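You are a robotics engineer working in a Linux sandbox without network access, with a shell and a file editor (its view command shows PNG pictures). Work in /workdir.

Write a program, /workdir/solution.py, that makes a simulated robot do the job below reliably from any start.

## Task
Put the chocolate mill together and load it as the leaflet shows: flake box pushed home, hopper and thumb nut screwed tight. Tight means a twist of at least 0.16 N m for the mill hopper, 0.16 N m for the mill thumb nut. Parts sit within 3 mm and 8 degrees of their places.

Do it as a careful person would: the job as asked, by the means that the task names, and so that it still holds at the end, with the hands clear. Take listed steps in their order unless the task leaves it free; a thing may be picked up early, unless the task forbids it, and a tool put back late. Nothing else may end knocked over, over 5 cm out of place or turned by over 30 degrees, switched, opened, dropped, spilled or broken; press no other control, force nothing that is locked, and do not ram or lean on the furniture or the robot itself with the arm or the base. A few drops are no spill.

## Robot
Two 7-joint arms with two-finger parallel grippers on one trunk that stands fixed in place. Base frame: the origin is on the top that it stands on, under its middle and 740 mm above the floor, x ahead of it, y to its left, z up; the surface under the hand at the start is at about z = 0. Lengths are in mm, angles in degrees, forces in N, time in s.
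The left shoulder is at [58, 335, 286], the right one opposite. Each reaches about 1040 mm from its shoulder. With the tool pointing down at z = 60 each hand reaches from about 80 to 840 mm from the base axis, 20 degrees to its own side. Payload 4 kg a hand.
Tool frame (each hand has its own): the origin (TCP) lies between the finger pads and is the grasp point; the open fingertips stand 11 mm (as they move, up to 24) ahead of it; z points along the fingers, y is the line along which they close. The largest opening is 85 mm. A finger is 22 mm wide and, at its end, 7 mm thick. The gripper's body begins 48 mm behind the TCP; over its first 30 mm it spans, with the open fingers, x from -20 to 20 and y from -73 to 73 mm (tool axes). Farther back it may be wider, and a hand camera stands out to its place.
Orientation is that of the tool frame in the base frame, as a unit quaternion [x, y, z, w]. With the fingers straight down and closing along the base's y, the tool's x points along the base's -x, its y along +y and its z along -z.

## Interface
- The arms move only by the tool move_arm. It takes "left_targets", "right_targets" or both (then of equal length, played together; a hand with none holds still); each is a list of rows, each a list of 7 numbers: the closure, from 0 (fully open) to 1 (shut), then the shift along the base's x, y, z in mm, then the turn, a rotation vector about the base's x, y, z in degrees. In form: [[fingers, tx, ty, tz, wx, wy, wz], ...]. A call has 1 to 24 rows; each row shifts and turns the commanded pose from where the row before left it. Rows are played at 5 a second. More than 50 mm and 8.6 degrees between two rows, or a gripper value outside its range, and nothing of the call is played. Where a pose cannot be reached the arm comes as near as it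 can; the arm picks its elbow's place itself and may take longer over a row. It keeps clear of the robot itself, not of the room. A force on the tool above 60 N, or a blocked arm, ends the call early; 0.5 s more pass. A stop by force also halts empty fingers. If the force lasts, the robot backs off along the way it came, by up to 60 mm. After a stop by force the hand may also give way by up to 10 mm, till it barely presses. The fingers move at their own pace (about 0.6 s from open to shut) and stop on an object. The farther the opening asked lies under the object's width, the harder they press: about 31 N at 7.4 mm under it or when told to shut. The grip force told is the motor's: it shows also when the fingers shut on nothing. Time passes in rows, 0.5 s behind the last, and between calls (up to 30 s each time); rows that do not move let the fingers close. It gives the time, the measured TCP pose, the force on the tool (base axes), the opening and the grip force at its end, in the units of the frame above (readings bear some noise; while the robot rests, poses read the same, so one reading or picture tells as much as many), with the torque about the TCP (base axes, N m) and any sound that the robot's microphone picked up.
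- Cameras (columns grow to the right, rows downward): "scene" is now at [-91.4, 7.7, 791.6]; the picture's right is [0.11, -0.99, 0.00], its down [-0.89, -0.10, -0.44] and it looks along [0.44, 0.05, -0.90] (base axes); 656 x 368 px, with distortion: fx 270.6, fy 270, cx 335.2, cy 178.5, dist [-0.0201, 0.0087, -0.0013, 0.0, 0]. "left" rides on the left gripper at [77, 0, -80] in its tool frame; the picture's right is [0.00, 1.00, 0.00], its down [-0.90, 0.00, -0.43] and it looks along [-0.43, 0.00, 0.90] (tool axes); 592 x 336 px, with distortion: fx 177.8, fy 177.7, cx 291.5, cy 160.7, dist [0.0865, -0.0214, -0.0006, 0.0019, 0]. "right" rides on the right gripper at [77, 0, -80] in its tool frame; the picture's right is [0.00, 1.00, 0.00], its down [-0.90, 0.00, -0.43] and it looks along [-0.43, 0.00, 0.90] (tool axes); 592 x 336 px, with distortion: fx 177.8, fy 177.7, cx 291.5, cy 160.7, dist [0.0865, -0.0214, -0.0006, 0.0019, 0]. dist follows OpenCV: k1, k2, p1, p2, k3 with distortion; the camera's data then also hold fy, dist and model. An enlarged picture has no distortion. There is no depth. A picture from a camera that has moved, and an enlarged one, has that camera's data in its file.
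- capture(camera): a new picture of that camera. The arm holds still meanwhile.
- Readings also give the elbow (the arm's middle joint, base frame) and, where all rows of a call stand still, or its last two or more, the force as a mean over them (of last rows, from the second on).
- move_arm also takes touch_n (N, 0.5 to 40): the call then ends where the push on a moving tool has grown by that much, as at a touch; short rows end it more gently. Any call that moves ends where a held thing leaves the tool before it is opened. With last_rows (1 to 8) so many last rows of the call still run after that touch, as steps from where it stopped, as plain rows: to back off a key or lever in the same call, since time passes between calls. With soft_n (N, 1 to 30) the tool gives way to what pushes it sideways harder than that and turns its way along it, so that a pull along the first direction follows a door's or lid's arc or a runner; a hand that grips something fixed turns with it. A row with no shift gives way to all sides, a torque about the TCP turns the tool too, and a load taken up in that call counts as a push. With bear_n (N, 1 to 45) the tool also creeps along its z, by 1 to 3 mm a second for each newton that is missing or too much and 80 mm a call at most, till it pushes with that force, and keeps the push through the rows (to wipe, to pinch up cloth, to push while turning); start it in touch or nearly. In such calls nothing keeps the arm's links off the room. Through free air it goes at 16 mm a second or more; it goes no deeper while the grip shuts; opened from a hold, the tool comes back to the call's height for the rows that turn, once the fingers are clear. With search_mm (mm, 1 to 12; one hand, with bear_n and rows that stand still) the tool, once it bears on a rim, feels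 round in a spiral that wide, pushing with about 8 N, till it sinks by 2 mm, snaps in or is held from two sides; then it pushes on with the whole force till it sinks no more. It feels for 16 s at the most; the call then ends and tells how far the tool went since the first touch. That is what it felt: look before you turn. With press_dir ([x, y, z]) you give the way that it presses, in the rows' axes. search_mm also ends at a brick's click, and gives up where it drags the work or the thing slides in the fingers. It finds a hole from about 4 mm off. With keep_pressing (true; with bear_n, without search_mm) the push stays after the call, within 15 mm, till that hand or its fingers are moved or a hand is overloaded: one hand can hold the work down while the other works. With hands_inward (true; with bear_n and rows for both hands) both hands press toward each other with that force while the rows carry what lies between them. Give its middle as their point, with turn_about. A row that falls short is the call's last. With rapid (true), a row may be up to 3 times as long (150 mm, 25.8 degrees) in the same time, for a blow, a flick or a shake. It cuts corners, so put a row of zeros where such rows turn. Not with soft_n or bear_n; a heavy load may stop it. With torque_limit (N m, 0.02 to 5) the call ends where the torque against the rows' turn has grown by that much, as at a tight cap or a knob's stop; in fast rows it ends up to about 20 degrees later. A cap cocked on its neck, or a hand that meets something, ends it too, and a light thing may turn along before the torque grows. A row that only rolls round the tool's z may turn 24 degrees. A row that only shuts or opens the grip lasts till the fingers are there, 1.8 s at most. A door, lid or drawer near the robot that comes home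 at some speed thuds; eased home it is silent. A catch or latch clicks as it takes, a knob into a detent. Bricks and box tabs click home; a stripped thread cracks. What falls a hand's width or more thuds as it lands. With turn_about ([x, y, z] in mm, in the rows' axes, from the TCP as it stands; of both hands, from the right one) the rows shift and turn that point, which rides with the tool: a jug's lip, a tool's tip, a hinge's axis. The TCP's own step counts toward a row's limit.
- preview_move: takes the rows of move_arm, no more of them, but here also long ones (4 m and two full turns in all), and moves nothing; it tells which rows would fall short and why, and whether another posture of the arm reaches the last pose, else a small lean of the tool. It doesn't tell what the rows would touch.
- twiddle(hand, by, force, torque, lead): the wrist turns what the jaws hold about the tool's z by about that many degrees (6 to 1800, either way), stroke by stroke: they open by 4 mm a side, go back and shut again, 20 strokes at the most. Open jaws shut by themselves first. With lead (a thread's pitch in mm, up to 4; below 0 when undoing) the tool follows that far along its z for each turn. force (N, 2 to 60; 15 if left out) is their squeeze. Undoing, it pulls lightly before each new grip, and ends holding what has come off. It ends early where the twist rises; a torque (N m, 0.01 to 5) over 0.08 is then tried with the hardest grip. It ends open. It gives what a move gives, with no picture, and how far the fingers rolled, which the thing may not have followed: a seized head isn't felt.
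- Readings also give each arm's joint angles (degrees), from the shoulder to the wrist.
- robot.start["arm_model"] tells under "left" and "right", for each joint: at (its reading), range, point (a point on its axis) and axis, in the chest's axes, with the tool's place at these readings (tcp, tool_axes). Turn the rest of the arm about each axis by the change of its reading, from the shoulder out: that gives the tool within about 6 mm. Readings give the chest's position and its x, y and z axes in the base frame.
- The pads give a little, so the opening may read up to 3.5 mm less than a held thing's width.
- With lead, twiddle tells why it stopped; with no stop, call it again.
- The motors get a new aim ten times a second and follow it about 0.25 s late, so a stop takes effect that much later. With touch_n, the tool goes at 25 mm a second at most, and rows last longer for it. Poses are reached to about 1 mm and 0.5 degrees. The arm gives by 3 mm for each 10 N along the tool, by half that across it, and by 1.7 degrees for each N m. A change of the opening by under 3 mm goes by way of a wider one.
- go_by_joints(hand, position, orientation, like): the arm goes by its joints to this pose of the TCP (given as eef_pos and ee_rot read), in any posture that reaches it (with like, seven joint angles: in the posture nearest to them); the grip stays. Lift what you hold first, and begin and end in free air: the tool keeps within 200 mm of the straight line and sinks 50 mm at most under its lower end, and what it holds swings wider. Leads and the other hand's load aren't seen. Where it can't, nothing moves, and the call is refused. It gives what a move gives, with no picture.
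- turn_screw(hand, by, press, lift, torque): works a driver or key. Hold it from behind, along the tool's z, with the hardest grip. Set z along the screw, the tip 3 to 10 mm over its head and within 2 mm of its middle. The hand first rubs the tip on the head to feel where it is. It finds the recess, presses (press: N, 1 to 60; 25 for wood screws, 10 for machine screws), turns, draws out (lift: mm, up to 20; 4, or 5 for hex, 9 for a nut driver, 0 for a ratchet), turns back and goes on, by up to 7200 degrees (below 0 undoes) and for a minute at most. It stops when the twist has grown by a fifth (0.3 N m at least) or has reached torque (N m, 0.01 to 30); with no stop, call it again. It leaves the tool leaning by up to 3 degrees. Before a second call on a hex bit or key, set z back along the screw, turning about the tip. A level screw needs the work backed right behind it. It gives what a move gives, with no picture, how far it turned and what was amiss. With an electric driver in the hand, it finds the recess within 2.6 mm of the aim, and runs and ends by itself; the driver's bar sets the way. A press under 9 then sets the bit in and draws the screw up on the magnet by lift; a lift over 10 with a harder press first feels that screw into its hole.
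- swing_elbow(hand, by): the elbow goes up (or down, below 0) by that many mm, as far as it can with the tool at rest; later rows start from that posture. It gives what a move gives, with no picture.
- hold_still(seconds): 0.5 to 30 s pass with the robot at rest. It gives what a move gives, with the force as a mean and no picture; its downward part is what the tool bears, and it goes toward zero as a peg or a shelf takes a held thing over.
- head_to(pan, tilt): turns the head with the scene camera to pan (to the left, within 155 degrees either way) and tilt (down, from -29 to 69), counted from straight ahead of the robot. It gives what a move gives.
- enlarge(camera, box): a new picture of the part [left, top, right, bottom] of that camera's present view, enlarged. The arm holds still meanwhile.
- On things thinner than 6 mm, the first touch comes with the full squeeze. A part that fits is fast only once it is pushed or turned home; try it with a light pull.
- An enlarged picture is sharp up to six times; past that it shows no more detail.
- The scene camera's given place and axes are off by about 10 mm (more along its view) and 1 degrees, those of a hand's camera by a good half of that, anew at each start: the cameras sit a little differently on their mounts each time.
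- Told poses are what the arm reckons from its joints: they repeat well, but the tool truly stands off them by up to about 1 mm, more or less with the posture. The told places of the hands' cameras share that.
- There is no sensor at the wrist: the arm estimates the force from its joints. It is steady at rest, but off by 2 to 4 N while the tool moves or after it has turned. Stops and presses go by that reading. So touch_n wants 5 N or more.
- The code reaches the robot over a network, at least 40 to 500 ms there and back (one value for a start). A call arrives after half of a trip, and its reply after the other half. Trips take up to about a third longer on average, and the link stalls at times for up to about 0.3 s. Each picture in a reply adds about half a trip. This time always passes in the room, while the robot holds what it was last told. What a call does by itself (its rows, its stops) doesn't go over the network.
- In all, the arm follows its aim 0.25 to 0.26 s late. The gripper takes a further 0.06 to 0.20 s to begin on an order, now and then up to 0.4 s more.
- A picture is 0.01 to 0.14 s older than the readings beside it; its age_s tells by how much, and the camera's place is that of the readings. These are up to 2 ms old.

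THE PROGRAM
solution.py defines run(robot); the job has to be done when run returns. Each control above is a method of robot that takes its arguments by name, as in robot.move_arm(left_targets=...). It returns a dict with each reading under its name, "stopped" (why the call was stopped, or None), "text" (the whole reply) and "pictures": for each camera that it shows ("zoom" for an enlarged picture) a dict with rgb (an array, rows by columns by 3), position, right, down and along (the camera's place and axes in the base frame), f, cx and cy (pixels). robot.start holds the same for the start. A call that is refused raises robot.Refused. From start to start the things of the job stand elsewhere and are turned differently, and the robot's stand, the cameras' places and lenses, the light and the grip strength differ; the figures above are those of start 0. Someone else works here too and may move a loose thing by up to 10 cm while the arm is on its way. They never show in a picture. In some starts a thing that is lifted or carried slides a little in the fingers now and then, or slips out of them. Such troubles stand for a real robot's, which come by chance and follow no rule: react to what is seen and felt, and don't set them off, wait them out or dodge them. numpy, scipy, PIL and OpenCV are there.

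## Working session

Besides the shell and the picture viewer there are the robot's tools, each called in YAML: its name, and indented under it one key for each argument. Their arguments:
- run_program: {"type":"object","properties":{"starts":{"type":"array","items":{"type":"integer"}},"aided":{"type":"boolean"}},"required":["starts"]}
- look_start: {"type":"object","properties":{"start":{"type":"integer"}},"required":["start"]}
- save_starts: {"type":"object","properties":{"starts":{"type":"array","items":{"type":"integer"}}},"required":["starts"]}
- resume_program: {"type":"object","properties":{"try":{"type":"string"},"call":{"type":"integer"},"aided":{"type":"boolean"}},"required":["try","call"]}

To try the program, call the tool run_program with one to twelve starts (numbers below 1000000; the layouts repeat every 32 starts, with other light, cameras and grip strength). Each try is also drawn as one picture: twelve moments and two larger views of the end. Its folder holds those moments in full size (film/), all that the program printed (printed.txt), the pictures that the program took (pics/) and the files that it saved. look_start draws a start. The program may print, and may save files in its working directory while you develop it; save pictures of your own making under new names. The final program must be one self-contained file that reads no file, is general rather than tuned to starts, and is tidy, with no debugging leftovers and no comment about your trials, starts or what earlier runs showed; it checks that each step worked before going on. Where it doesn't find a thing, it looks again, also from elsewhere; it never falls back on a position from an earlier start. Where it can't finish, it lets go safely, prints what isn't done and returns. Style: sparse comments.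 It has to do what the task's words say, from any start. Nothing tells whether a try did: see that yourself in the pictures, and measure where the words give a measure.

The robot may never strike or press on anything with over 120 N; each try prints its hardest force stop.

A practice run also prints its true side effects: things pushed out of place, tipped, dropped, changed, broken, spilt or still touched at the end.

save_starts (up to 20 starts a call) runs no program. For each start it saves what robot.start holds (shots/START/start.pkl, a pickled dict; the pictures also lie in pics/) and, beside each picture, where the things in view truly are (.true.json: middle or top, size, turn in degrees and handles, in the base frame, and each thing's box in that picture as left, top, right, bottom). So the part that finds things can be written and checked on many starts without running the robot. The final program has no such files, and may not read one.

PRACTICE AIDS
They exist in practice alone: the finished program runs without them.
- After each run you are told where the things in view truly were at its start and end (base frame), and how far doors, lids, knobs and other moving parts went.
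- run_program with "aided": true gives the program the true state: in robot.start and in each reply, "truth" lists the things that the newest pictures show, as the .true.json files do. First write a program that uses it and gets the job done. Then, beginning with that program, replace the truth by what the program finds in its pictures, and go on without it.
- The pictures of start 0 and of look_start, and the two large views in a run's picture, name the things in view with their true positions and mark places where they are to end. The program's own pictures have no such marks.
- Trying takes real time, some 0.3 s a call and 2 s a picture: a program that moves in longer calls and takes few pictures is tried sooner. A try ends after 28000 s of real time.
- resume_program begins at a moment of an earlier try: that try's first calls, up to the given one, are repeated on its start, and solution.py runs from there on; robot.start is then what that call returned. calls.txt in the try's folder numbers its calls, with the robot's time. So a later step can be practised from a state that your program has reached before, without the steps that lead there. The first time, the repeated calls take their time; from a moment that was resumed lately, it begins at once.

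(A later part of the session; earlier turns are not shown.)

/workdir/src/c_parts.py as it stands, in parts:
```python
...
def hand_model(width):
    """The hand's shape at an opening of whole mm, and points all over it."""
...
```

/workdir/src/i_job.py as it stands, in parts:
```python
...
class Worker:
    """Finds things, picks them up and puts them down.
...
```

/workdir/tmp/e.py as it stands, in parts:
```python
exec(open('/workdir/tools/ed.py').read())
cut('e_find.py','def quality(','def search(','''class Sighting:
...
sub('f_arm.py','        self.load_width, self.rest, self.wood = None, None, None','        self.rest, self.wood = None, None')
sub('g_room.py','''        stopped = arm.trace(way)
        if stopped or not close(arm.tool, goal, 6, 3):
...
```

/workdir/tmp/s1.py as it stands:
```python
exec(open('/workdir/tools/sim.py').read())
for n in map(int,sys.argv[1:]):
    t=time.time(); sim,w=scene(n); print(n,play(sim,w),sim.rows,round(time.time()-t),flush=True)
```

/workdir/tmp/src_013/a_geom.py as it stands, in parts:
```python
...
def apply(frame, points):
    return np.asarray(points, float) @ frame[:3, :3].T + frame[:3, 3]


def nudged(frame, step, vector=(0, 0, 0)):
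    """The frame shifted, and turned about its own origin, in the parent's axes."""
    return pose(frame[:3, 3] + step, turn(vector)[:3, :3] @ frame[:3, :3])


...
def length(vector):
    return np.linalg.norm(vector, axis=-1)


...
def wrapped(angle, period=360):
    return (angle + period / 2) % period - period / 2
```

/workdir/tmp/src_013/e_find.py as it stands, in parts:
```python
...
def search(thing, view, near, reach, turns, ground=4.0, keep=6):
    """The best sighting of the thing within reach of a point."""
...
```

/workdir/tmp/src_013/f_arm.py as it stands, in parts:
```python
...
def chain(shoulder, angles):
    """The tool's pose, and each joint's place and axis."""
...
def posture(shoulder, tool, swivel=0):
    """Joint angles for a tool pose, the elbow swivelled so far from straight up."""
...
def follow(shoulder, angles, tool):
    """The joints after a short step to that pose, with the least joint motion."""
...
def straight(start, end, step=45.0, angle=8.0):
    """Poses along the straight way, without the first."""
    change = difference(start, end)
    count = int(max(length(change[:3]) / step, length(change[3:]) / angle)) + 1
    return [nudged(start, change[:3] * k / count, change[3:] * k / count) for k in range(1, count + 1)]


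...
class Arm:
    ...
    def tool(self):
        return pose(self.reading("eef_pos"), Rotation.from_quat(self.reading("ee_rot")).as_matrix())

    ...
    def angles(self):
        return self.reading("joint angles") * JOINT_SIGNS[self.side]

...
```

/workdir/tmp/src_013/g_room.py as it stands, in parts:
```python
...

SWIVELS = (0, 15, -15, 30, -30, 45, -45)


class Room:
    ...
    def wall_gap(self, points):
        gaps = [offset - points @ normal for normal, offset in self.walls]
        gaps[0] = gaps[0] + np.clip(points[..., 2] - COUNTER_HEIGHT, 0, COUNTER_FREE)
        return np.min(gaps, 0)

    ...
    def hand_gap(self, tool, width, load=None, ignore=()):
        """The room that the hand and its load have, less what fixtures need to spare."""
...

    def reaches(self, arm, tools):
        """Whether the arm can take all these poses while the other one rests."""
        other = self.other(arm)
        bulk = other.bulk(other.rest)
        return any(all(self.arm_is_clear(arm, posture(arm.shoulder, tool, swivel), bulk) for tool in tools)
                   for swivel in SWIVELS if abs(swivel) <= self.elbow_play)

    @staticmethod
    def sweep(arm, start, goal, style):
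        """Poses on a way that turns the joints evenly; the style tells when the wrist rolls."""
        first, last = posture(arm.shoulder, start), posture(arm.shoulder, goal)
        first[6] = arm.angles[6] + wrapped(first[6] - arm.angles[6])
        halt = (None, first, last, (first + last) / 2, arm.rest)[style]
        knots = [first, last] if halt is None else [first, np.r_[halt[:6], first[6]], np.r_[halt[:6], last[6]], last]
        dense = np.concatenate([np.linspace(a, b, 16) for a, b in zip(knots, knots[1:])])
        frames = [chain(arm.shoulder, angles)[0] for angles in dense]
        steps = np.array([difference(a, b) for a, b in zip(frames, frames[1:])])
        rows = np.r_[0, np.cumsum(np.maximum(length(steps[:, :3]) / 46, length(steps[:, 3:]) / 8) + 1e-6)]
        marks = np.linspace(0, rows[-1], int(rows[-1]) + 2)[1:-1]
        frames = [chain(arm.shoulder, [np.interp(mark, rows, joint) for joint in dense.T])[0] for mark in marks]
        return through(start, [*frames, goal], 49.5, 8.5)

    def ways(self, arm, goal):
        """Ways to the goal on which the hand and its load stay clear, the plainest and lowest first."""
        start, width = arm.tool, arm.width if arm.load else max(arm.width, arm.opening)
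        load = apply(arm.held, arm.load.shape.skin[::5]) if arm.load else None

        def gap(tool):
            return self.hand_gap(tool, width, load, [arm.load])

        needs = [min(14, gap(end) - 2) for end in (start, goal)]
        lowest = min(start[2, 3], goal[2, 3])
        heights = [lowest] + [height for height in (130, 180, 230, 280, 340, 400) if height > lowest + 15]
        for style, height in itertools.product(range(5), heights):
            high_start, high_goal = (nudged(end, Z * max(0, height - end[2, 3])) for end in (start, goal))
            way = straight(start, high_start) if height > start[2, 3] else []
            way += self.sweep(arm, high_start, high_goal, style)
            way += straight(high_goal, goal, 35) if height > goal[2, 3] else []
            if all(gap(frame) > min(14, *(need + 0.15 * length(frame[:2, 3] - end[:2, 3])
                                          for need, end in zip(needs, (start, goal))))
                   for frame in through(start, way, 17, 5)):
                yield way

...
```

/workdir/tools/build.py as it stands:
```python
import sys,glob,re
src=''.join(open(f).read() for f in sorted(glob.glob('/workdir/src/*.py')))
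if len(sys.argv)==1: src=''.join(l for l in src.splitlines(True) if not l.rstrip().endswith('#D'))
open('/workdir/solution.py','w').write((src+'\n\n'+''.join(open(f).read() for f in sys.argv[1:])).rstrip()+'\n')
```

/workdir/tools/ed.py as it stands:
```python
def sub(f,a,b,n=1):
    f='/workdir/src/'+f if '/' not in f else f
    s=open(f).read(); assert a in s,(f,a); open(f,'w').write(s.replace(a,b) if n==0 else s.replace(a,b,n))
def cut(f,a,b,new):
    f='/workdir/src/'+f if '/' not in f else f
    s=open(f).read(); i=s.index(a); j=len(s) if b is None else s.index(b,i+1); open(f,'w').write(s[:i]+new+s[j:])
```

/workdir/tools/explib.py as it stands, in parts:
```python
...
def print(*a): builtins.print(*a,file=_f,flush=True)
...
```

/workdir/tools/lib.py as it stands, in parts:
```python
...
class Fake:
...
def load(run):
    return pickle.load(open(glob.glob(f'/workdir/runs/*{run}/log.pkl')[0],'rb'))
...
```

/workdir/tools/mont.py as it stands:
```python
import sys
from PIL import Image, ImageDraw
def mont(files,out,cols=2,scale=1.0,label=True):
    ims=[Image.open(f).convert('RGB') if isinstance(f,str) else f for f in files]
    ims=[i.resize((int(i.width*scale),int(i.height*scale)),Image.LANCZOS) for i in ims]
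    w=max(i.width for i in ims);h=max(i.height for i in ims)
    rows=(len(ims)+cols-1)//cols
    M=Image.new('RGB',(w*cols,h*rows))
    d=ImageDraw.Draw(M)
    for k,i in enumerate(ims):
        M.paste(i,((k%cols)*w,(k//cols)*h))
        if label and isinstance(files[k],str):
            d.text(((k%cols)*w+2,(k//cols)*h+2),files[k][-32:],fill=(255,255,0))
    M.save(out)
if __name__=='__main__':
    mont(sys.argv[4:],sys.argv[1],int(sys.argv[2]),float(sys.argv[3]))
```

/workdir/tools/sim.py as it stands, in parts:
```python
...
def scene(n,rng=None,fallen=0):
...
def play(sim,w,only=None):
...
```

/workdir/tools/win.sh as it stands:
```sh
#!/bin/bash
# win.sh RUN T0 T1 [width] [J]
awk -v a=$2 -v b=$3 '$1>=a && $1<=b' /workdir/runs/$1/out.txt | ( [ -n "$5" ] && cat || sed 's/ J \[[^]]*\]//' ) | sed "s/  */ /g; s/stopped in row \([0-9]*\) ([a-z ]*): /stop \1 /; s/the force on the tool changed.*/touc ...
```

```bash
cd /workdir && cat > tmp/s3.py <<'E'
exec(open('/workdir/tools/sim.py').read())
sim,w=scene(10); room=w.room
print(room.walls)
old=room.route
def route(arm,goal,onward=()):
    try: return old(arm,goal,onward)
    except NoWay:
        if arm.load: raise
        wd=max(arm.width,arm.opening); print(wd,room.hand_gap(arm.tool,wd),room.hand_gap(goal,wd))
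        for h in (230,400):
            hs=nudged(arm.tool,Z*(h-arm.tool[2,3]))
            way=straight(arm.tool,hs)+room.sweep(arm,hs,goal,0)
            print(h,[(round(room.hand_gap(f,wd)),round(room.wall_gap(apply(f,hand_model(round(wd))[1])).min())) for f in way])
        raise SystemExit
room.route=route
print(play(sim,w,'hopper'))
E
OMP_NUM_THREADS=1 python3 tmp/s3.py
```

```text
[(array([-0.01, -1.  , -0.  ]), np.float64(365.0)), (array([0.01, 1.  , 0.  ]), np.float64(815.0)), (array([ 1.  , -0.01,  0.  ]), np.float64(635.0))]
68.0 20.674469716464685 40.0
230 [(40, 121), (40, 128), (40, 128), (40, 160), (40, 131), (39, 104), (40, 80), (40, 58), (26, 37), (8, 20), (-6, 5), (-16, -6), (-24, -13), (-27, -17), (-27, -17), (-23, -13), (-15, -6), (-3, 6), (13, 21), (32, 41), (40, 63), (40, 90), (40, 119), (40, 152), (40, 187), (40, 224), (40, 243)]
400 [(40, 121), (40, 128), (40, 155), (40, 160), (40, 160), (40, 160), (40, 160), (40, 132), (40, 106), (40, 84), (40, 63), (34, 46), (20, 31), (10, 21), (5, 15), (3, 13), (6, 15), (13, 22), (24, 33), (40, 49), (40, 69), (40, 93), (40, 121), (40, 152), (40, 187), (40, 223), (40, 243)]
```

```bash
cd /workdir && python3 - <<'E'
exec(open('tools/ed.py').read())
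cut('g_room.py','''    @staticmethod
    def sweep(''','''        dense = np''','''    @staticmethod
    def sweep(arm, start, goal, style):
        """Poses on a way that turns the joints evenly between halts, or on a straight one."""
        if style == "straight":
            return straight(start, goal)
        first, last = posture(arm.shoulder, start), posture(arm.shoulder, goal)
        first[6] = arm.angles[6] + wrapped(first[6] - arm.angles[6])
        halts = {"even": [], "roll first": [first] * 2, "roll last": [last] * 2, "roll midway": [(first + last) / 2] * 2,
                 "by rest": [arm.rest] * 2, "drawn in": [np.r_[end[0], arm.rest[1:]] for end in (first, last)]}[style]
        knots = [first, *(np.r_[halt[:6], end[6]] for halt, end in zip(halts, (first, last))), last]
''')
sub('g_room.py','itertools.product(range(5), heights)','itertools.product(STYLES, heights)')
sub('g_room.py','''SWIVELS = (0, 15, -15, 30, -30, 45, -45)
''','''SWIVELS = (0, 15, -15, 30, -30, 45, -45)
STYLES = ("even", "roll first", "roll last", "roll midway", "straight", "by rest", "drawn in")
''')
E
cat > tmp/s4.py <<'E'
exec(open('/workdir/tools/sim.py').read())
fallen=float(sys.argv[1])
for k in map(int,sys.argv[2:]):
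    t=time.time(); sim,w=scene(k%16,np.random.default_rng(k),fallen); print(k,play(sim,w),sim.rows,round(time.time()-t),flush=True)
E
export OMP_NUM_THREADS=1; python3 tmp/s1.py 10; python3 tools/build.py tools/dev.py; (timeout 500 python3 tmp/s4.py 1 0 1 2 3  > tmp/o1 2>&1 & timeout 500 python3 tmp/s4.py 1 8 9 10 11 > tmp/o2 2>&1; wait); cat tmp/o1 tmp/o2
```

```text
10 ['hopper: stage', 'crank: stage'] 854 11
0 ['flake box: no hand can get at itx2, FAIL [333.01 165.24  36.2 ] yaw 97.1 tilt 90.0', 'grating disc: stagex6, FAIL [399.37 429.25  19.42] yaw -67.2 tilt 138.0', 'hopper: stagex3', 'chocolate wheel: stagex2', 'press plate: stagex2', 'crank: stage', 'thumb nut: stage'] 1633 20
1 ['flake box: no hand can get at itx2, FAIL [324.55 256.29  43.  ] yaw -17.8 tilt 180.0', 'grating disc: stagex6, FAIL [436.  389.   17.4] yaw 112.3 tilt 180.0', 'hopper: stagex6, FAIL [180.  121.   47.5] yaw -62.0 tilt 180.0', 'chocolate wheel: stage', 'press plate: stagex2', 'crank: stagex2', 'thumb nut: stage'] 1481 26
2 ['grating disc: stagex6, FAIL [523.42 317.29  27.42] yaw -144.0 tilt 138.0', 'hopper: stagex2', 'chocolate wheel: stage', 'press plate: stagex6, FAIL [  29.29 -160.69   31.02] yaw 54.0 tilt 107.0', 'crank: stagex2', 'thumb nut: no hand can get at itx2, FAIL [143.   174.    15.15] yaw -132.1 tilt 180.0'] 1592 18
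3 ['flake box: stagex6, FAIL [510.21 250.07  43.  ] yaw 85.3 tilt 180.0', 'grating disc: stagex6, FAIL [407.  139.   25.4] yaw 33.9 tilt 180.0', 'hopper: stagex3', 'chocolate wheel: stage', 'press plate: stagex6, FAIL [ 489.56 -441.23   23.03] yaw -174.0 tilt 107.0', 'crank: stagex6, FAIL [ 440.79 -258.23   67.84] yaw 31.2 tilt 155.0', 'thumb nut: stage'] 2165 41
8 ['grating disc: stagex6, FAIL [201.  167.   17.4] yaw -46.8 tilt 180.0', 'hopper: stagex2', 'chocolate wheel: stage', 'press plate: stagex2', 'crank: stage', 'thumb nut: stage'] 1564 17
9 ['made room', 'flake box: stagex6, FAIL [158.03 -58.99  38.4 ] yaw 103.3 tilt 90.0', 'grating disc: stagex6, FAIL [234.   49.   17.4] yaw -102.2 tilt 180.0', 'hopper: stage', 'chocolate wheel: stage', 'press plate: stagex6, FAIL [  61.3  -538.65   23.03] yaw 23.5 tilt 107.0', 'crank: stagex2', 'thumb nut: no hand can get at itx2, FAIL [ 312.   -464.     23.15] yaw -77.5 tilt 180.0'] 1923 33
10 ['flake box: stagex2, 26s', 'grating disc: stagex6, FAIL [270.47 590.2   27.42] yaw -175.4 tilt 138.0', 'hopper: stage', 'chocolate wheel: stagex2', 'press plate: stagex6, FAIL [ 125.29 -183.82   31.02] yaw 121.8 tilt 107.0', 'crank: stagex2', 'thumb nut: no hand can get at itx2, FAIL [ 332.   -105.     23.15] yaw -24.0 tilt 180.0'] 1744 45
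11 ['grating disc: stagex6, FAIL [644.34 505.48  19.42] yaw 53.3 tilt 138.0', 'hopper: stagex2', 'chocolate wheel: stage', 'press plate: stage', 'crank: stagex6, FAIL [186.18 -26.44  67.84] yaw -80.9 tilt 155.0', 'thumb nut: stage'] 1759 31
```

```bash
cd /workdir && cat > tools/slips.py <<'E'
import sys,glob,re
for d in sorted(sum((glob.glob(f'/workdir/runs/{a}*/out.txt') for a in sys.argv[1:]),[])):
    L=open(d).read().split('\n')
    for i,l in enumerate(L):
        m=re.search(r'SETBACK (.*) it slipped',l)
        if m:
            name=m.group(1)
            mv=[x for x in L[:i] if '   # ' in x]
            g=max(j for j in range(i) if 'GRIP' in L[j])
            nxt=[x for x in L[i:] if f'measure {name}' in x or f'SEAT {name}' in x][:1]
            print(d.split('/')[3],name,'after %.0fs'%(float(l.split()[0])-float(L[g].split()[0])),re.search(r'\[[^\]]*\]',mv[-1]).group(0),'->',re.sub(' +',' ',nxt[0].replace(name,''))[:62] if nxt else None)
E
python3 tools/slips.py 008 009 01
```

```text
010_start3 press plate after 9s [486.2, -417.3, 140.3] ->  300.0 measure [ 495.91 -414.87 1.87] yaw 76.8 tilt 5.4 [ 3.08
010_start3 crank after 12s [439.0, -189.5, 229.0] ->  369.6 measure [ 454.88 -204.78 -0.2 ] yaw -86.7 tilt 0.0 [ 0.
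010_start9 grating disc after 9s [232.9, 49.9, 108.1] ->  163.3 measure [237.3 50.24 8. ] yaw 0.0 tilt 0.0 [-0.38 -0.31
010_start9 crank after 12s [373.4, -41.1, 249.0] ->  463.6 measure [343.46 -43.61 -0.2 ] yaw 64.2 tilt 0.0 [-0.72 
010_start9 crank after 20s [412.6, 67.8, 120.9] ->  492.5 measure [359.23 55.11 -0.2 ] yaw -19.4 tilt 0.0 [ 0.45 
013_start0 grating disc after 10s [410.4, 320.2, 229.5] ->  132.1 measure [385.02 427.73 0. ] yaw -0.0 tilt 0.0 [ 0.69 0.
013_start0 chocolate wheel after 15s [362.6, -199.8, 112.0] ->  323.9 measure [ 360.08 -195.61 8. ] yaw 0.0 tilt 0.0 [ 0.03 -
013_start5 chocolate wheel after 14s [316.9, -150.6, 233.3] ->  334.2 measure [ 326.73 -262.94 8. ] yaw -0.0 tilt 0.0 [ 0.27 
013_start7 grating disc after 14s [201.0, 24.6, 107.0] ->  259.0 measure [ 98.54 104.88 0. ] yaw 0.2 tilt 0.0 [-1.74 0.1
```

run_program:
  starts: [1,3,4,6,7,10]
  aided: true

```text
start 1: the program ran to its end; ended at 800 s after 287 calls; force stops 0; side effects: none; picture: runs/014_start1/film.png
truly, at the start (base frame, mm): chocolate mill base middle [224.0, -40.0, 77.0], turned -54.0 degrees; mill flake box middle [328.0, 267.0, 26.0], turned 113.0 degrees; grating disc middle [436.0, 389.0, 9.0], turned -151.0 degrees; white chocolate wheel middle [199.0, -335.0, 21.0], turned 10.0 degrees; mill press plate middle [268.0, -453.0, 26.0], turned -86.0 degrees; mill crank middle [471.0, -254.0, 22.0], turned 174.0 degrees; mill hopper middle [180.0, 121.0, 24.0], turned 100.0 degrees; mill thumb nut middle [319.0, 145.0, 8.0], turned 107.0 degrees; chocolate mill leaflet middle [522.0, 33.0, 133.0], turned -90.0 degrees; marble disc board middle [277.0, 312.0, 4.0], turned -77.0 degrees; marble crank board middle [268.0, -264.0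, 4.0], turned -90.0 degrees
truly, at the end (base frame, mm): chocolate mill base middle [224.0, -40.0, 77.0], turned -55.0 degrees; mill flake box middle [231.0, -36.0, 34.0], turned -55.0 degrees; grating disc middle [243.0, -27.0, 71.0], turned 131.0 degrees; white chocolate wheel middle [242.0, -26.0, 77.0], turned 100.0 degrees; mill press plate middle [242.0, -27.0, 116.0], turned -56.0 degrees; mill crank middle [259.0, -52.0, 151.0], turned -57.0 degrees; mill hopper middle [242.0, -27.0, 88.0], turned 90.0 degrees; mill thumb nut middle [242.0, -27.0, 151.0], turned 68.0 degrees
chocolate wheel: the left arm finds no way to place it
The mill is assembled and loaded.
real 1493 cpu 45 began 00:16:57

start 3: the program ran to its end; ended at 606 s after 360 calls; force stops 0; side effects: none; picture: runs/014_start3/film.png
truly, at the start (base frame, mm): chocolate mill base middle [337.0, -44.0, 77.0], turned -171.0 degrees; mill flake box middle [499.0, 251.0, 23.0], turned -34.0 degrees; grating disc middle [407.0, 139.0, 17.0], turned 138.0 degrees; white chocolate wheel middle [300.0, -342.0, 21.0], turned 161.0 degrees; mill press plate middle [487.0, -417.0, 26.0], turned 92.0 degrees; mill crank middle [456.0, -249.0, 22.0], turned -87.0 degrees; mill hopper middle [348.0, 297.0, 32.0], turned 79.0 degrees; mill thumb nut middle [348.0, -214.0, 8.0], turned -9.0 degrees; marble disc board middle [358.0, 208.0, 4.0], turned -104.0 degrees; chocolate mill leaflet middle [618.0, -90.0, 133.0], turned -85.0 degrees; marble crank board middle [296.0, -366.0, 4.0], turned -103.0 degrees
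truly, at the end (base frame, mm): chocolate mill base middle [344.0, -48.0, 77.0], turned -176.0 degrees; mill flake box middle [344.0, -57.0, 34.0], turned -176.0 degrees; grating disc middle [359.0, 159.0, 20.0], turned 2.0 degrees; white chocolate wheel middle [300.0, -342.0, 21.0], turned 161.0 degrees; mill press plate middle [487.0, -417.0, 26.0], turned 92.0 degrees; mill crank middle [456.0, -249.0, 22.0], turned -87.0 degrees; mill hopper middle [348.0, 297.0, 32.0], turned 79.0 degrees; mill thumb nut middle [348.0, -214.0, 8.0], turned -9.0 degrees
flake box: the left hand fell short of its goal
flake box: the left hand fell short of its goal
flake box: the left arm finds no clear way
flake box: the left arm was stopped: stopped in row 10 (left hand): the arm was blocked (upper arm on something outside); the commanded pose is now the measured one
flake box: it is no longer where it was
grating disc: it sits badly in the fingers
grating disc: it caught on its way down
grating disc: it is no longer where it was
Not fitted: grating disc, hopper, chocolate wheel, press plate, crank, thumb nut
real 1139 cpu 89 began 00:16:58

start 4: the program ran to its end; ended at 684 s after 290 calls; force stops 0; side effects: none; picture: runs/014_start4/film.png
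truly, at the start (base frame, mm): chocolate mill base middle [208.0, 152.0, 77.0], turned -4.0 degrees; mill flake box middle [362.0, 239.0, 23.0], turned 180.0 degrees; grating disc middle [358.0, 528.0, 9.0], turned -147.0 degrees; white chocolate wheel middle [375.0, -266.0, 18.0], turned 7.0 degrees; mill press plate middle [249.0, -223.0, 34.0], turned -78.0 degrees; mill crank middle [130.0, -44.0, 22.0], turned -169.0 degrees; mill hopper middle [384.0, 382.0, 29.0], turned 36.0 degrees; mill thumb nut middle [279.0, -164.0, 16.0], turned 172.0 degrees; chocolate mill leaflet middle [513.0, 96.0, 133.0], turned -88.0 degrees; marble disc board middle [269.0, 368.0, 4.0], turned -91.0 degrees; marble crank board middle [268.0, -194.0, 4.0], turned -96.0 degrees
truly, at the end (base frame, mm): chocolate mill base middle [208.0, 152.0, 77.0], turned -4.0 degrees; mill flake box middle [210.0, 161.0, 34.0], turned -5.0 degrees; grating disc middle [210.0, 175.0, 71.0], turned 138.0 degrees; mill press plate middle [210.0, 175.0, 116.0], turned -6.0 degrees; mill crank middle [240.0, 172.0, 151.0], turned -7.0 degrees; mill hopper middle [210.0, 175.0, 88.0], turned -74.0 degrees; mill thumb nut middle [210.0, 175.0, 151.0], turned -167.0 degrees
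hopper: it is no longer where it was
hopper: it lies otherwise than it seemed
The mill is assembled and loaded.
real 1349 cpu 47 began 00:16:58

start 6: the program ran to its end; ended at 670 s after 281 calls; force stops 0; side effects: none; picture: runs/014_start6/film.png
truly, at the start (base frame, mm): chocolate mill base middle [407.0, -52.0, 77.0], turned -111.0 degrees; mill flake box middle [200.0, 72.0, 18.0], turned -117.0 degrees; grating disc middle [418.0, 457.0, 9.0], turned -69.0 degrees; white chocolate wheel middle [536.0, -387.0, 13.0], turned 170.0 degrees; mill press plate middle [362.0, -278.0, 34.0], turned 88.0 degrees; mill crank middle [272.0, -422.0, 22.0], turned 10.0 degrees; mill hopper middle [454.0, 100.0, 24.0], turned -10.0 degrees; mill thumb nut middle [477.0, -252.0, 12.0], turned -109.0 degrees; marble disc board middle [368.0, 271.0, 4.0], turned -90.0 degrees; marble crank board middle [368.0, -264.0, 4.0], turned -90.0 degrees; chocolate mill leaflet middle [631.0, -7.0, 133.0], turned -90.0 degrees
truly, at the end (base frame, mm): chocolate mill base middle [407.0, -52.0, 77.0], turned -111.0 degrees; mill flake box middle [415.0, -54.0, 34.0], turned -111.0 degrees; grating disc middle [429.0, -60.0, 71.0], turned -119.0 degrees; white chocolate wheel middle [429.0, -60.0, 77.0], turned -147.0 degrees; mill press plate middle [429.0, -60.0, 116.0], turned 158.0 degrees; mill crank middle [417.0, -88.0, 151.0], turned -113.0 degrees; mill hopper middle [428.0, -60.0, 88.0], turned -30.0 degrees; mill thumb nut middle [428.0, -60.0, 151.0], turned -118.0 degrees
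flake box: it is no longer where it was
grating disc: the fingers missed it
grating disc: the fingers met something on their way
The mill is assembled and loaded.
real 1340 cpu 47 began 00:16:56

start 7: the program ran to its end; ended at 611 s after 300 calls; force stops 0; side effects: none; picture: runs/014_start7/film.png
truly, at the start (base frame, mm): chocolate mill base middle [227.0, -196.0, 77.0], turned -162.0 degrees; mill flake box middle [187.0, -35.0, 18.0], turned -84.0 degrees; grating disc middle [15.0, 136.0, 9.0], turned -179.0 degrees; white chocolate wheel middle [371.0, -463.0, 17.0], turned -75.0 degrees; mill crank middle [274.0, -533.0, 27.0], turned 169.0 degrees; mill hopper middle [288.0, 273.0, 30.0], turned -173.0 degrees; chocolate mill leaflet middle [471.0, -202.0, 133.0], turned -90.0 degrees; marble crank board middle [249.0, -421.0, 4.0], turned -90.0 degrees
truly, at the end (base frame, mm): chocolate mill base middle [227.0, -196.0, 77.0], turned -162.0 degrees; mill flake box middle [229.0, -204.0, 34.0], turned -162.0 degrees; grating disc middle [234.0, -217.0, 71.0], turned -161.0 degrees; white chocolate wheel middle [235.0, -217.0, 77.0], turned 102.0 degrees; mill press plate middle [234.0, -217.0, 116.0], turned -162.0 degrees; mill crank middle [203.0, -227.0, 148.0], turned -162.0 degrees; mill hopper middle [234.0, -217.0, 88.0], turned -158.0 degrees; mill thumb nut middle [138.0, -415.0, 12.0], turned 157.0 degrees
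flake box: it is no longer where it was
chocolate wheel: it lies otherwise than it seemed
chocolate wheel: it slipped out of the fingers
thumb nut: no hand can get at it
thumb nut: no hand can get at it
thumb nut: no hand can get at it
thumb nut: no hand can get at it
thumb nut: no hand can get at it
thumb nut: no hand can get at it
thumb nut: no hand can get at it
thumb nut: no hand can get at it
thumb nut: no hand can get at it
thumb nut: no hand can get at it
thumb nut: no hand can get at it
thumb nut: no hand can get at it
thumb nut: no hand can get at it
thumb nut: no hand can get at it
thumb nut: no hand can get at it
thumb nut: no hand can get at it
Not fitted: thumb nut
real 1011 cpu 83 began 00:17:33

start 10: the program ran to its end; ended at 706 s after 308 calls; force stops 0; side effects: none; picture: runs/014_start10/film.png
truly, at the start (base frame, mm): chocolate mill base middle [203.0, 157.0, 77.0], turned -102.0 degrees; mill flake box middle [239.0, 299.0, 18.0], turned 84.0 degrees; grating disc middle [270.0, 596.0, 17.0], turned -1.0 degrees; white chocolate wheel middle [142.0, 28.0, 13.0], turned 85.0 degrees; mill press plate middle [146.0, -171.0, 34.0], turned -54.0 degrees; mill crank middle [426.0, -60.0, 22.0], turned 168.0 degrees; mill hopper middle [207.0, 467.0, 32.0], turned 104.0 degrees; mill thumb nut middle [332.0, -105.0, 16.0], turned -11.0 degrees; chocolate mill leaflet middle [490.0, 198.0, 133.0], turned -88.0 degrees; marble crank board middle [230.0, -103.0, 4.0], turned -117.0 degrees; marble disc board middle [230.0, 505.0, 4.0], turned -102.0 degrees
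truly, at the end (base frame, mm): chocolate mill base middle [203.0, 157.0, 77.0], turned -102.0 degrees; mill flake box middle [211.0, 155.0, 34.0], turned -102.0 degrees; grating disc middle [225.0, 153.0, 71.0], turned -88.0 degrees; white chocolate wheel middle [225.0, 153.0, 77.0], turned -178.0 degrees; mill press plate middle [225.0, 153.0, 116.0], turned -12.0 degrees; mill crank middle [218.0, 124.0, 151.0], turned -104.0 degrees; mill hopper middle [225.0, 153.0, 88.0], turned 107.0 degrees; mill thumb nut middle [225.0, 153.0, 151.0], turned 20.0 degrees
chocolate wheel: it lies otherwise than it seemed
chocolate wheel: the fingers missed it
The mill is assembled and loaded.
real 1302 cpu 51 began 00:17:32
```

```bash
cd /workdir && tools/win.sh 014_start3 55 260 185 J | grep -vE ' (leads|pin) ' | sed 's/ Mz [-0-9.]* w \([0-9]*\)[.0-9]* [.0-9]*/ w\1/' | head -75
```

```text
 59.8 # 23 r 21 [327.2, -516.5, 692.2] F [-0.9, 3.5, 2.8] w85 J [-25, -8, 6, 48, 3, 104, -2] 
 59.8 align head [ 16.05 -15.3 -13.73 -0.36 -0.79 -0.81] 0.76
 75.6 # 38 l 17 [513.0, 250.8, 169.2] F [0.5, 2.5, -0.6] w85 J [0, 33, -15, 90, 9, 64, 105] 
 75.6 GRIP flake box left 57 -1.10 [493.31 239.56 38.48] yaw -123.5 tilt 172.3
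 78.9 # 41 l 2 [500.3, 237.5, 88.6] F [0.4, 3.7, -0.1] w85 J [4, 40, -14, 95, 12, 54, 101] 
 78.9 measure flake box [503.07 260.7 4.77] yaw -33.6 tilt 7.2 [ 0.73 -0.42 0.28 -0.76 -0.27 0.14] 0.67
 80.4 # 43 l 3 [497.9, 238.6, 76.4] F [3.1, 0.6, 2.6] w70 J [3, 41, -14, 96, 12, 52, 101] 
 82.6 # 44 l 8 T [494.0, 239.4, 39.2] F [-3.3, 2.8, -0.7] w70 J [4, 44, -12, 98, 11, 46, 102] 
 84.3 # 45 l 1 [494.2, 239.5, 39.2] F [-1.4, 2.2, -1.6] w56 J [4, 44, -12, 98, 11, 46, 102] 
 86.2 # 46 l 6 [494.3, 239.7, 114.1] F [-0.8, 1.9, -3.4] w56 J [3, 37, -14, 95, 10, 57, 103] 
 91.7 # 47 l 24 [353.7, 67.0, 102.2] F [-2.7, 12.6, 12.5] w57 J [70, 32, 39, 113, -28, 45, -83] 
 93.1 # 48 l 4 [326.2, 45.6, 101.8] F [1.3, 8.1, 13.0] w56 J [80, 34, 48, 115, -34, 46, -112] 
 93.1 SETBACK flake box the left hand fell short of its goal
 94.0 # 49 l 1 [325.1, 46.5, 97.4] F [3.8, 8.2, 19.8] w57 J [79, 34, 47, 116, -35, 45, -111] 
 94.0 load flake box [ 3.02 0.11 6.05 -3.01 28.23 0.55] 0.50 (6, 6, 30)
 94.0 base [347.96 -72.88 0.21] yaw -175.9 tilt 0.1 [ 6.28 -6.36 0.21 0.04 -0.04 -5.22] 0.58
 94.0 LINE UP flake box [ 14.7 7.54 -10.92 -28.03 -0.05 -4.5 ] held [-21. 0.4 39.76] 28.22
 99.5 # 52 l 8 [335.6, 53.9, 79.7] F [-3.0, 6.3, 4.6] w56 J [35, 30, 14, 132, -80, 34, -44] 
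 99.5 SETBACK flake box the left hand fell short of its goal
 103.0 # 53 go_b l 0 [336.2, 53.9, 79.8] F [-3.6, 3.7, -3.3] w56 J [4, 34, -27, 131, -58, 14, -64] 
 108.4 # 54 l 24 [457.6, 207.0, 108.5] F [-4.3, 1.6, -1.1] w56 J [-9, 26, -28, 126, 29, 15, 31] 
 112.3 # 55 l 15 [533.3, 281.2, 100.8] F [-2.5, -0.9, -2.4] w56 J [-16, 31, -29, 126, 105, 15, 71] 
 112.3 load flake box [ 2.99 -0.2 -0.52 1.32 -14.47 0.07] 0.33 (6, 6, 30)
 117.1 # 57 l 13 T [539.8, 274.9, 52.2] F [0.0, -4.6, 1.3] w56 J [-20, 44, -38, 128, 126, 29, 56] ['the left upper arm leant on something, up to 70 N', 'hardest of bas
 118.8 # 58 l 4 T [540.4, 280.4, 49.7] F [0.7, 2.5, 2.3] w56 J [-20, 44, -37, 128, 126, 29, 55] ['the left upper arm leant on something, up to 63 N', 'hardest of base
 119.5 # 59 l 3 T [540.8, 276.6, 50.4] F [-0.4, 0.7, 0.2] w56 J [-20, 44, -38, 128, 127, 30, 55] ['the left upper arm leant on something, up to 46 N', 'hardest of base
 120.5 # 60 l 1 [540.8, 273.9, 51.1] F [0.0, 0.4, 0.3] w66 J [-20, 44, -38, 128, 128, 30, 55] ['the left upper arm leant on something, up to 28 N', 'hardest of base, tr
 121.9 # 61 l 4 [515.7, 278.2, 94.2] F [1.5, 0.5, -0.5] w66 J [-21, 34, -38, 132, 121, 24, 58] ['the left upper arm leant on something, up to 15 N', 'hardest of base, t
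 121.9 GRIP flake box right 57 0.56 [549.49 275.05 61.68] yaw 177.9 tilt 157.6
 121.9 SETBACK flake box the left arm finds no clear way
 142.5 # 62 l 10 [535.9, 269.9, 198.7] F [-0.3, 2.0, 0.1] w84 J [-25, 31, -52, 102, 41, 52, 138] ['the left upper arm leant on something, up to 60 N', 'hardest of base
 142.5 SETBACK flake box the left arm was stopped: stop 10 the arm was blocked (upper arm on something outside); the commanded pose is now the measured one
 145.8 # 63 go_b l 0 [536.5, 269.6, 198.4] F [0.2, 1.0, -0.1] w84 J [10, 21, -1, 103, 8, 43, 166] ['hardest of base, trunk or arm so far: 67 N', 'stops so far: 4']
 146.6 # 64 l 1 [534.1, 272.4, 190.2] F [0.9, 0.2, 1.3] w84 J [7, 22, -2, 104, 6, 42, 168] ['hardest of base, trunk or arm so far: 67 N', 'stops so far: 4']
 146.6 SETBACK flake box it is no longer where it was
 156.3 # 68 l 23 [512.3, 275.6, 299.9] F [1.6, 4.9, 2.0] w84 J [32, 23, 37, 83, -13, 79, 6] ['hardest of base, trunk or arm so far: 67 N', 'stops so far: 4']
 162.4 # 71 l 10 [386.4, 328.6, 692.7] F [0.2, 4.1, 4.6] w84 J [42, -10, 25, 48, 14, 105, -9] ['hardest of base, trunk or arm so far: 67 N', 'stops so far: 4']
 168.8 # 72 r 24 [484.8, 276.2, 281.1] F [-1.3, 5.3, 0.3] w85 J [66, 58, -4, 26, 33, 85, -72] ['hardest of base, trunk or arm so far: 67 N', 'stops so far: 4']
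 171.0 # 73 r 4 [483.9, 276.3, 147.5] F [-0.5, 4.5, 2.8] w85 J [66, 60, -2, 45, 34, 66, -83] ['hardest of base, trunk or arm so far: 67 N', 'stops so far: 4']
 171.0 GRIP flake box right 57 1.13 [545.37 274.51 34.21] yaw -4.1 tilt 149.6
 174.7 # 76 r 2 [520.5, 276.7, 76.5] F [-1.9, 5.3, 1.9] w85 J [63, 68, -3, 42, 36, 63, -82] ['hardest of base, trunk or arm so far: 67 N', 'stops so far: 4']
 174.7 measure flake box [574.66 272.57 0. ] yaw -94.1 tilt 0.0 [-0.35 -0.12 0. -0.33 0.45 -0.13] 0.77
 177.0 # 78 r 3 [525.6, 276.1, 67.8] F [-0.6, 4.3, 2.2] w70 J [62, 69, -4, 39, 35, 64, -81] ['hardest of base, trunk or arm so far: 67 N', 'stops so far: 4']
 179.2 # 79 r 8 T [546.4, 274.1, 33.6] F [-1.0, -1.8, 0.1] w70 J [61, 74, -3, 36, 35, 62, -80] ['hardest of base, trunk or arm so far: 67 N', 'stops so far: 4']
 180.1 # 80 r 1 [545.0, 274.8, 35.5] F [0.1, -1.6, 0.2] w70 J [61, 73, -3, 36, 35, 62, -80] ['hardest of base, trunk or arm so far: 67 N', 'stops so far: 4']
 180.9 # 81 r 1 [545.0, 274.5, 33.8] F [-0.1, -0.5, 1.7] w70 J [61, 73, -3, 36, 35, 62, -80] ['hardest of base, trunk or arm so far: 67 N', 'stops so far: 4']
 182.6 # 82 r 1 [545.3, 275.3, 33.4] F [0.0, 0.7, 0.4] w57 J [61, 74, -3, 36, 35, 62, -80] ['hardest of base, trunk or arm so far: 67 N', 'stops so far: 4']
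 184.2 # 83 r 5 [545.1, 274.6, 108.7] F [-0.1, 0.3, -1.3] w57 J [61, 69, -4, 33, 33, 68, -76] ['hardest of base, trunk or arm so far: 67 N', 'stops so far: 4']
 187.3 # 84 r 11 [340.1, 46.0, 95.2] F [-0.1, -1.0, -0.6] w57 J [66, 53, 6, 72, 11, 82, -151] ['hardest of base, trunk or arm so far: 67 N', 'stops so far: 4']
 187.3 load flake box [ 1.21 -0.09 -0.21 -0.75 0.38 -0.35] 0.74 (0, 0, 0)
 187.3 base [346.98 -70.73 0.09] yaw -175.7 tilt 0.1 [-0.99 2.15 -0.12 0.06 0.13 0.19] 0.74
 187.3 LINE UP flake box [-1.99 2.98 -1.07 0.54 -0.59 -0.16] held [ 9.84 0.5 43.5 ] 29.90
 190.5 # 87 r 10 T [338.3, 49.7, 50.5] F [-0.5, 0.5, -0.6] w57 J [66, 56, 6, 73, 11, 76, -154] ['hardest of base, trunk or arm so far: 67 N', 'stops so far: 4']
 191.4 # 88 r 1 [338.1, 48.7, 49.7] F [-0.2, 0.6, 1.7] w57 J [66, 57, 6, 73, 11, 77, -154] ['hardest of base, trunk or arm so far: 67 N', 'stops so far: 4']
 194.8 # 89 r 14 T [340.9, 8.3, 50.4] F [0.4, 1.9, 2.5] w57 J [65, 53, 6, 82, 12, 70, -152] ['hardest of base, trunk or arm so far: 67 N', 'stops so far: 4']
 195.8 # 90 r 1 [341.0, 8.4, 49.2] F [0.3, 1.1, 0.6] w66 J [65, 53, 6, 82, 12, 70, -152] ['hardest of base, trunk or arm so far: 67 N', 'stops so far: 4']
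 197.2 # 91 r 4 [338.3, 33.0, 93.8] F [-1.9, -0.3, -1.2] w66 J [66, 51, 6, 76, 11, 78, -152] ['hardest of base, trunk or arm so far: 67 N', 'stops so far: 4']
 202.7 # 92 r 23 [336.9, 57.0, 98.2] F [0.7, 0.8, -0.8] w0 J [25, 47, -49, 96, 41, 57, 5] ['hardest of base, trunk or arm so far: 67 N', 'stops so far: 4']
 205.1 # 93 r 9 T [337.6, 58.8, 55.3] F [-1.2, 0.3, 1.3] w0 J [27, 51, -46, 98, 45, 52, 2] ['hardest of base, trunk or arm so far: 67 N', 'stops so far: 4']
 207.7 # 94 r 10 T [340.7, 9.7, 53.9] F [1.4, 0.5, -1.2] w0 J [21, 48, -46, 105, 46, 48, 3] ['hardest of base, trunk or arm so far: 67 N', 'stops so far: 4']
 209.7 # 95 r 7 T [341.6, 4.1, 53.1] F [0.3, 6.7, 0.1] w0 J [20, 47, -46, 107, 47, 46, 4] ['hardest of base, trunk or arm so far: 67 N', 'stops so far: 4']
 210.5 # 96 r 1 [341.3, 7.3, 52.1] F [0.1, -2.5, 1.5] w0 J [21, 48, -46, 106, 46, 47, 4] ['hardest of base, trunk or arm so far: 67 N', 'stops so far: 4']
 211.8 # 97 r 3 [341.5, 7.6, 98.2] F [-1.5, -1.0, -0.9] w0 J [18, 44, -50, 104, 41, 52, 8] ['hardest of base, trunk or arm so far: 67 N', 'stops so far: 4']
 213.0 # 98 r 3 [343.4, -21.3, 199.5] F [0.3, -0.9, -1.6] w84 J [9, 34, -60, 100, 32, 65, 16] ['hardest of base, trunk or arm so far: 67 N', 'stops so far: 4']
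 213.0 base [347.35 -70.95 -0.29] yaw -175.6 tilt 0.1 [ 0.37 -0.23 -0.38 0.02 -0.09 0.08] 0.79
 213.0 SEAT flake box [ 0.05 -0.18 -0.02 0.24 0.01 0.13] 0.79
 219.0 # 101 r 18 [325.8, -516.1, 694.2] F [-1.6, 0.5, 0.5] w84 J [-69, -8, -20, 47, -11, 105, 7] ['hardest of base, trunk or arm so far: 67 N', 'stops so far: 4']
 223.2 # 102 l 14 [404.4, 142.7, 165.3] F [1.4, 3.2, 2.6] w84 J [48, 21, 25, 111, -11, 49, 13] ['hardest of base, trunk or arm so far: 67 N', 'stops so far: 4']
 223.2 GRIP disc left 17.80 -0.60 [396.78 57.41 32. ] yaw -90.0 tilt 179.5
 227.1 # 106 l 8 [395.8, 57.3, 81.2] F [-0.7, 5.1, 3.8] w58 J [42, 34, 4, 107, -3, 39, 54] ['hardest of base, trunk or arm so far: 67 N', 'stops so far: 4']
 227.1 measure disc [397.36 57.78 -0. ] yaw -0.0 tilt 0.0 [ 0.32 0.22 0.51 -0.25 0.46 0. ] 0.83
 229.3 # 108 l 3 [397.7, 58.1, 71.0] F [0.7, 4.3, 4.4] w30 J [41, 35, 4, 107, -4, 38, 55] ['hardest of base, trunk or arm so far: 67 N', 'stops so far: 4']
 232.4 # 109 l 8 T [398.4, 57.6, 33.6] F [0.1, 0.2, -0.8] w30 J [42, 39, 5, 109, -6, 32, 57] ['hardest of base, trunk or arm so far: 67 N', 'stops so far: 4']
 234.0 # 110 l 1 [396.2, 58.1, 31.2] F [0.0, 1.5, -1.9] w30 J [42, 40, 5, 109, -6, 31, 57] ['hardest of base, trunk or arm so far: 67 N', 'stops so far: 4']
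 234.9 # 111 l 1 [397.0, 58.0, 32.9] F [0.0, 0.6, -2.5] w30 J [42, 39, 5, 109, -6, 31, 57] ['hardest of base, trunk or arm so far: 67 N', 'stops so far: 4']
```

View /workdir/runs/014_start3/film.png

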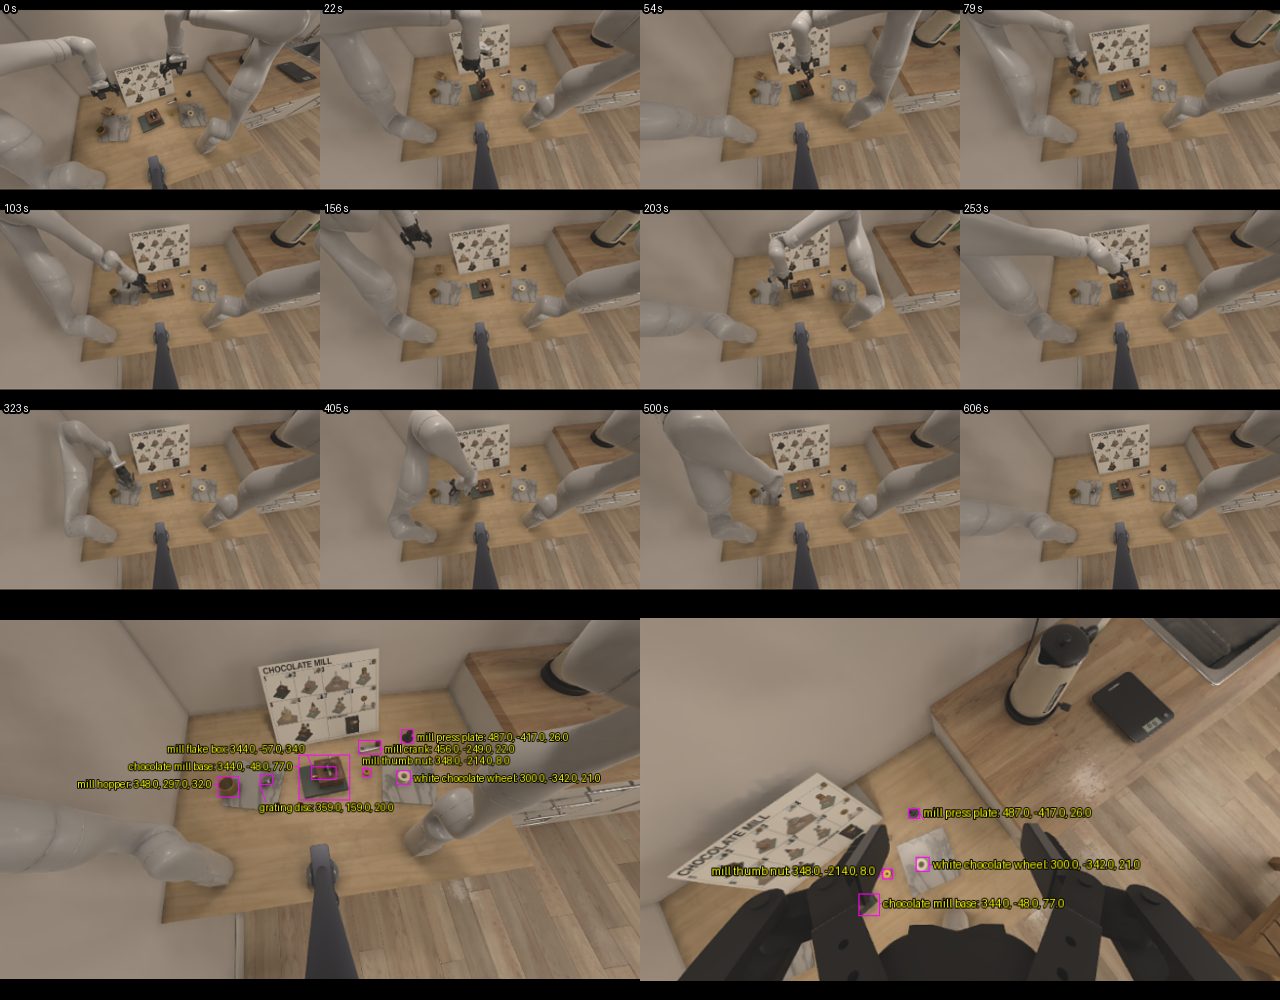

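```bash
cd /workdir && cat > tools/tr.py <<'E'
import sys; sys.path.insert(0,'/workdir/tools')
from lib import *
L=load(sys.argv[1]); a,b=int(sys.argv[2]),int(sys.argv[3]); last={}
for e in L:
    if e['kind']=='call' and a<=e['n']<=b:
        s=''
        for t in e['reply'].get('truth') or []:
            v=(t['centre'],t.get('yaw'),t.get('size'))
            if any(k in t['name'] for k in sys.argv[4:]) and 'board' not in t['name'] and last.get(t['name'])!=v: s+=f" {t['name'].split()[-1]} {np.array(v[0]).astype(int)} {v[1]:.0f} {np.array(v[2]).astype(int)};"; last[t['name']]=v
        if s: print(e['n'],s)
E
python3 tools/tr.py 014_start3 30 52 box disc base; cat > tmp/ik.py <<'E'
import sys; sys.path.insert(0,'/workdir/tools')
from lib import *
D=[]
for r in sorted(glob.glob('/workdir/runs/01[34]*')):
    L=pickle.load(open(r+'/log.pkl','rb')); w=Worker(Fake(L[0]['reply']))
    for e in L:
        if e['kind']!='call': continue
        if e['name']=='move_arm' and not e['reply']['stopped']:
            arm=w.arms['right_targets' in e['args']]; rows=np.array(e['args'][arm.side+'_targets']); q0,T=arm.angles,arm.tool
            arm.readings.update(e['reply'])
            if len(rows)>3: D.append((r[-11:],e['n'],arm.side,arm.shoulder,q0,T,rows,arm.angles))
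        w.arms[0].readings.update(e['reply'])
pickle.dump(D,open('/workdir/tmp/moves.pkl','wb'))
out=[]
for r,n,side,sh,q0,T,rows,q1 in D:
    q=q0
    for row in rows: T=nudged(T,row[1:4],row[4:]); q=follow(sh,q,T)
    out.append((length(chain(sh,q)[1][3]-chain(sh,q1)[1][3]),r,n,side,len(rows),q0.round().astype(int),q.round().astype(int),q1.round().astype(int)))
out.sort(key=lambda o:-o[0]); print(len(out),np.percentile([o[0] for o in out],[50,80,90,95,99]))
for o in out[:14]: print(round(o[0]),*o[1:])
E
python3 tmp/ik.py
```

```text
30  base [337 -44  77] -171 [130 165 153]; box [499 251  23] -34 [ 57 100  35]; disc [407 139  17] 138 [54 51 18];
45  box [499 251  23] -33 [ 57 100  35];
46  box [490 242  71] -33 [ 57 100  35];
47  base [344 -48  77] -176 [130 165 153]; box [354  71  59] 158 [ 57 100  35]; disc [398  58   9] 170 [54 51 18];
48  box [325  56  62] -170 [ 57 100  35];
49  box [323  57  61] -171 [ 57 100  35];
51  box [321  57  61] -171 [ 57 100  35];
52  box [335  37  49] -176 [ 57 100  35];
1048 [ 4.66  7.84 10.69 13.4  22.02]
126 /013_start0 165 right 5 [-10  42  54 109 -34  64  30] [ 22  13  14 112 -13  72  10] [-76  10 105 110 -10  73   3]
63 /014_start7 91 right 10 [ -7  -2  48 130   2  51 -67] [ 68  49  35  81 -15  67  57] [79 45 14 81  1 66 44]
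39 /013_start7 123 left 13 [ 33  -9 -22  48 -12 105   8] [  9  -6 -69 110  -6  72   1] [  1  -1 -66 108   0  72  -4]
37 /014_start6 246 right 10 [ 15  28  33 132 -55  36 139] [-26  25  66 120 -30  53  42] [-27  30  70 119 -36  55  47]
34 /014_start3 52 left 8 [ -79   34   47  116  -35   45 -111] [-44  31  26 131 -79  40 -45] [-35  30  14 132 -80  34 -44]
30 /013_start0 10 left 16 [ 52  -8 -16  47  -9 105   6] [ 15 -12 -69 113 -12  71  17] [ 14  -8 -70 112  -8  70  13]
29 /013_start1 17 right 16 [-64  -8  17  47   9 105  -6] [-25 -16  67 116  16  71 -23] [-26 -12  70 114  12  70 -19]
28 /013_start0 21 right 21 [ 36  18  36 110 -13  55  93] [ 11  33  78 111 -36  66 -41] [ 13  37  78 109 -39  67 -39]
28 /013_start5 21 right 21 [ 35  16  26 111  -8  55  89] [  8  25  64 112 -26  60 -51] [  8  29  66 110 -30  61 -48]
25 /014_start1 17 right 16 [-64  -8  17  47   9 105  -6] [-25 -16  67 116  15  71 -23] [-26 -12  70 114  12  71 -20]
22 /014_start6 190 right 12 [ -1  40  65  90 -37  74   0] [-83   1  60 135  -2  44  -2] [-86   4  63 134  -6  44   2]
22 /014_start3 16 right 15 [-81  -9  27  48  16 105 -10] [-55 -12  86 111  12  70 -16] [-64  -9  95 110   9  70 -15]
21 /013_start5 69 left 5 [-43  16  53 124 -17  48  45] [-37  20  64 125 -25  48  27] [-38  17  65 127 -22  47  26]
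20 /013_start7 135 left 24 [-24  24 -46 137   6  32 -74] [ -7  39 -87 136  61  51  43] [-10  42 -84 134  63  51  43]
```

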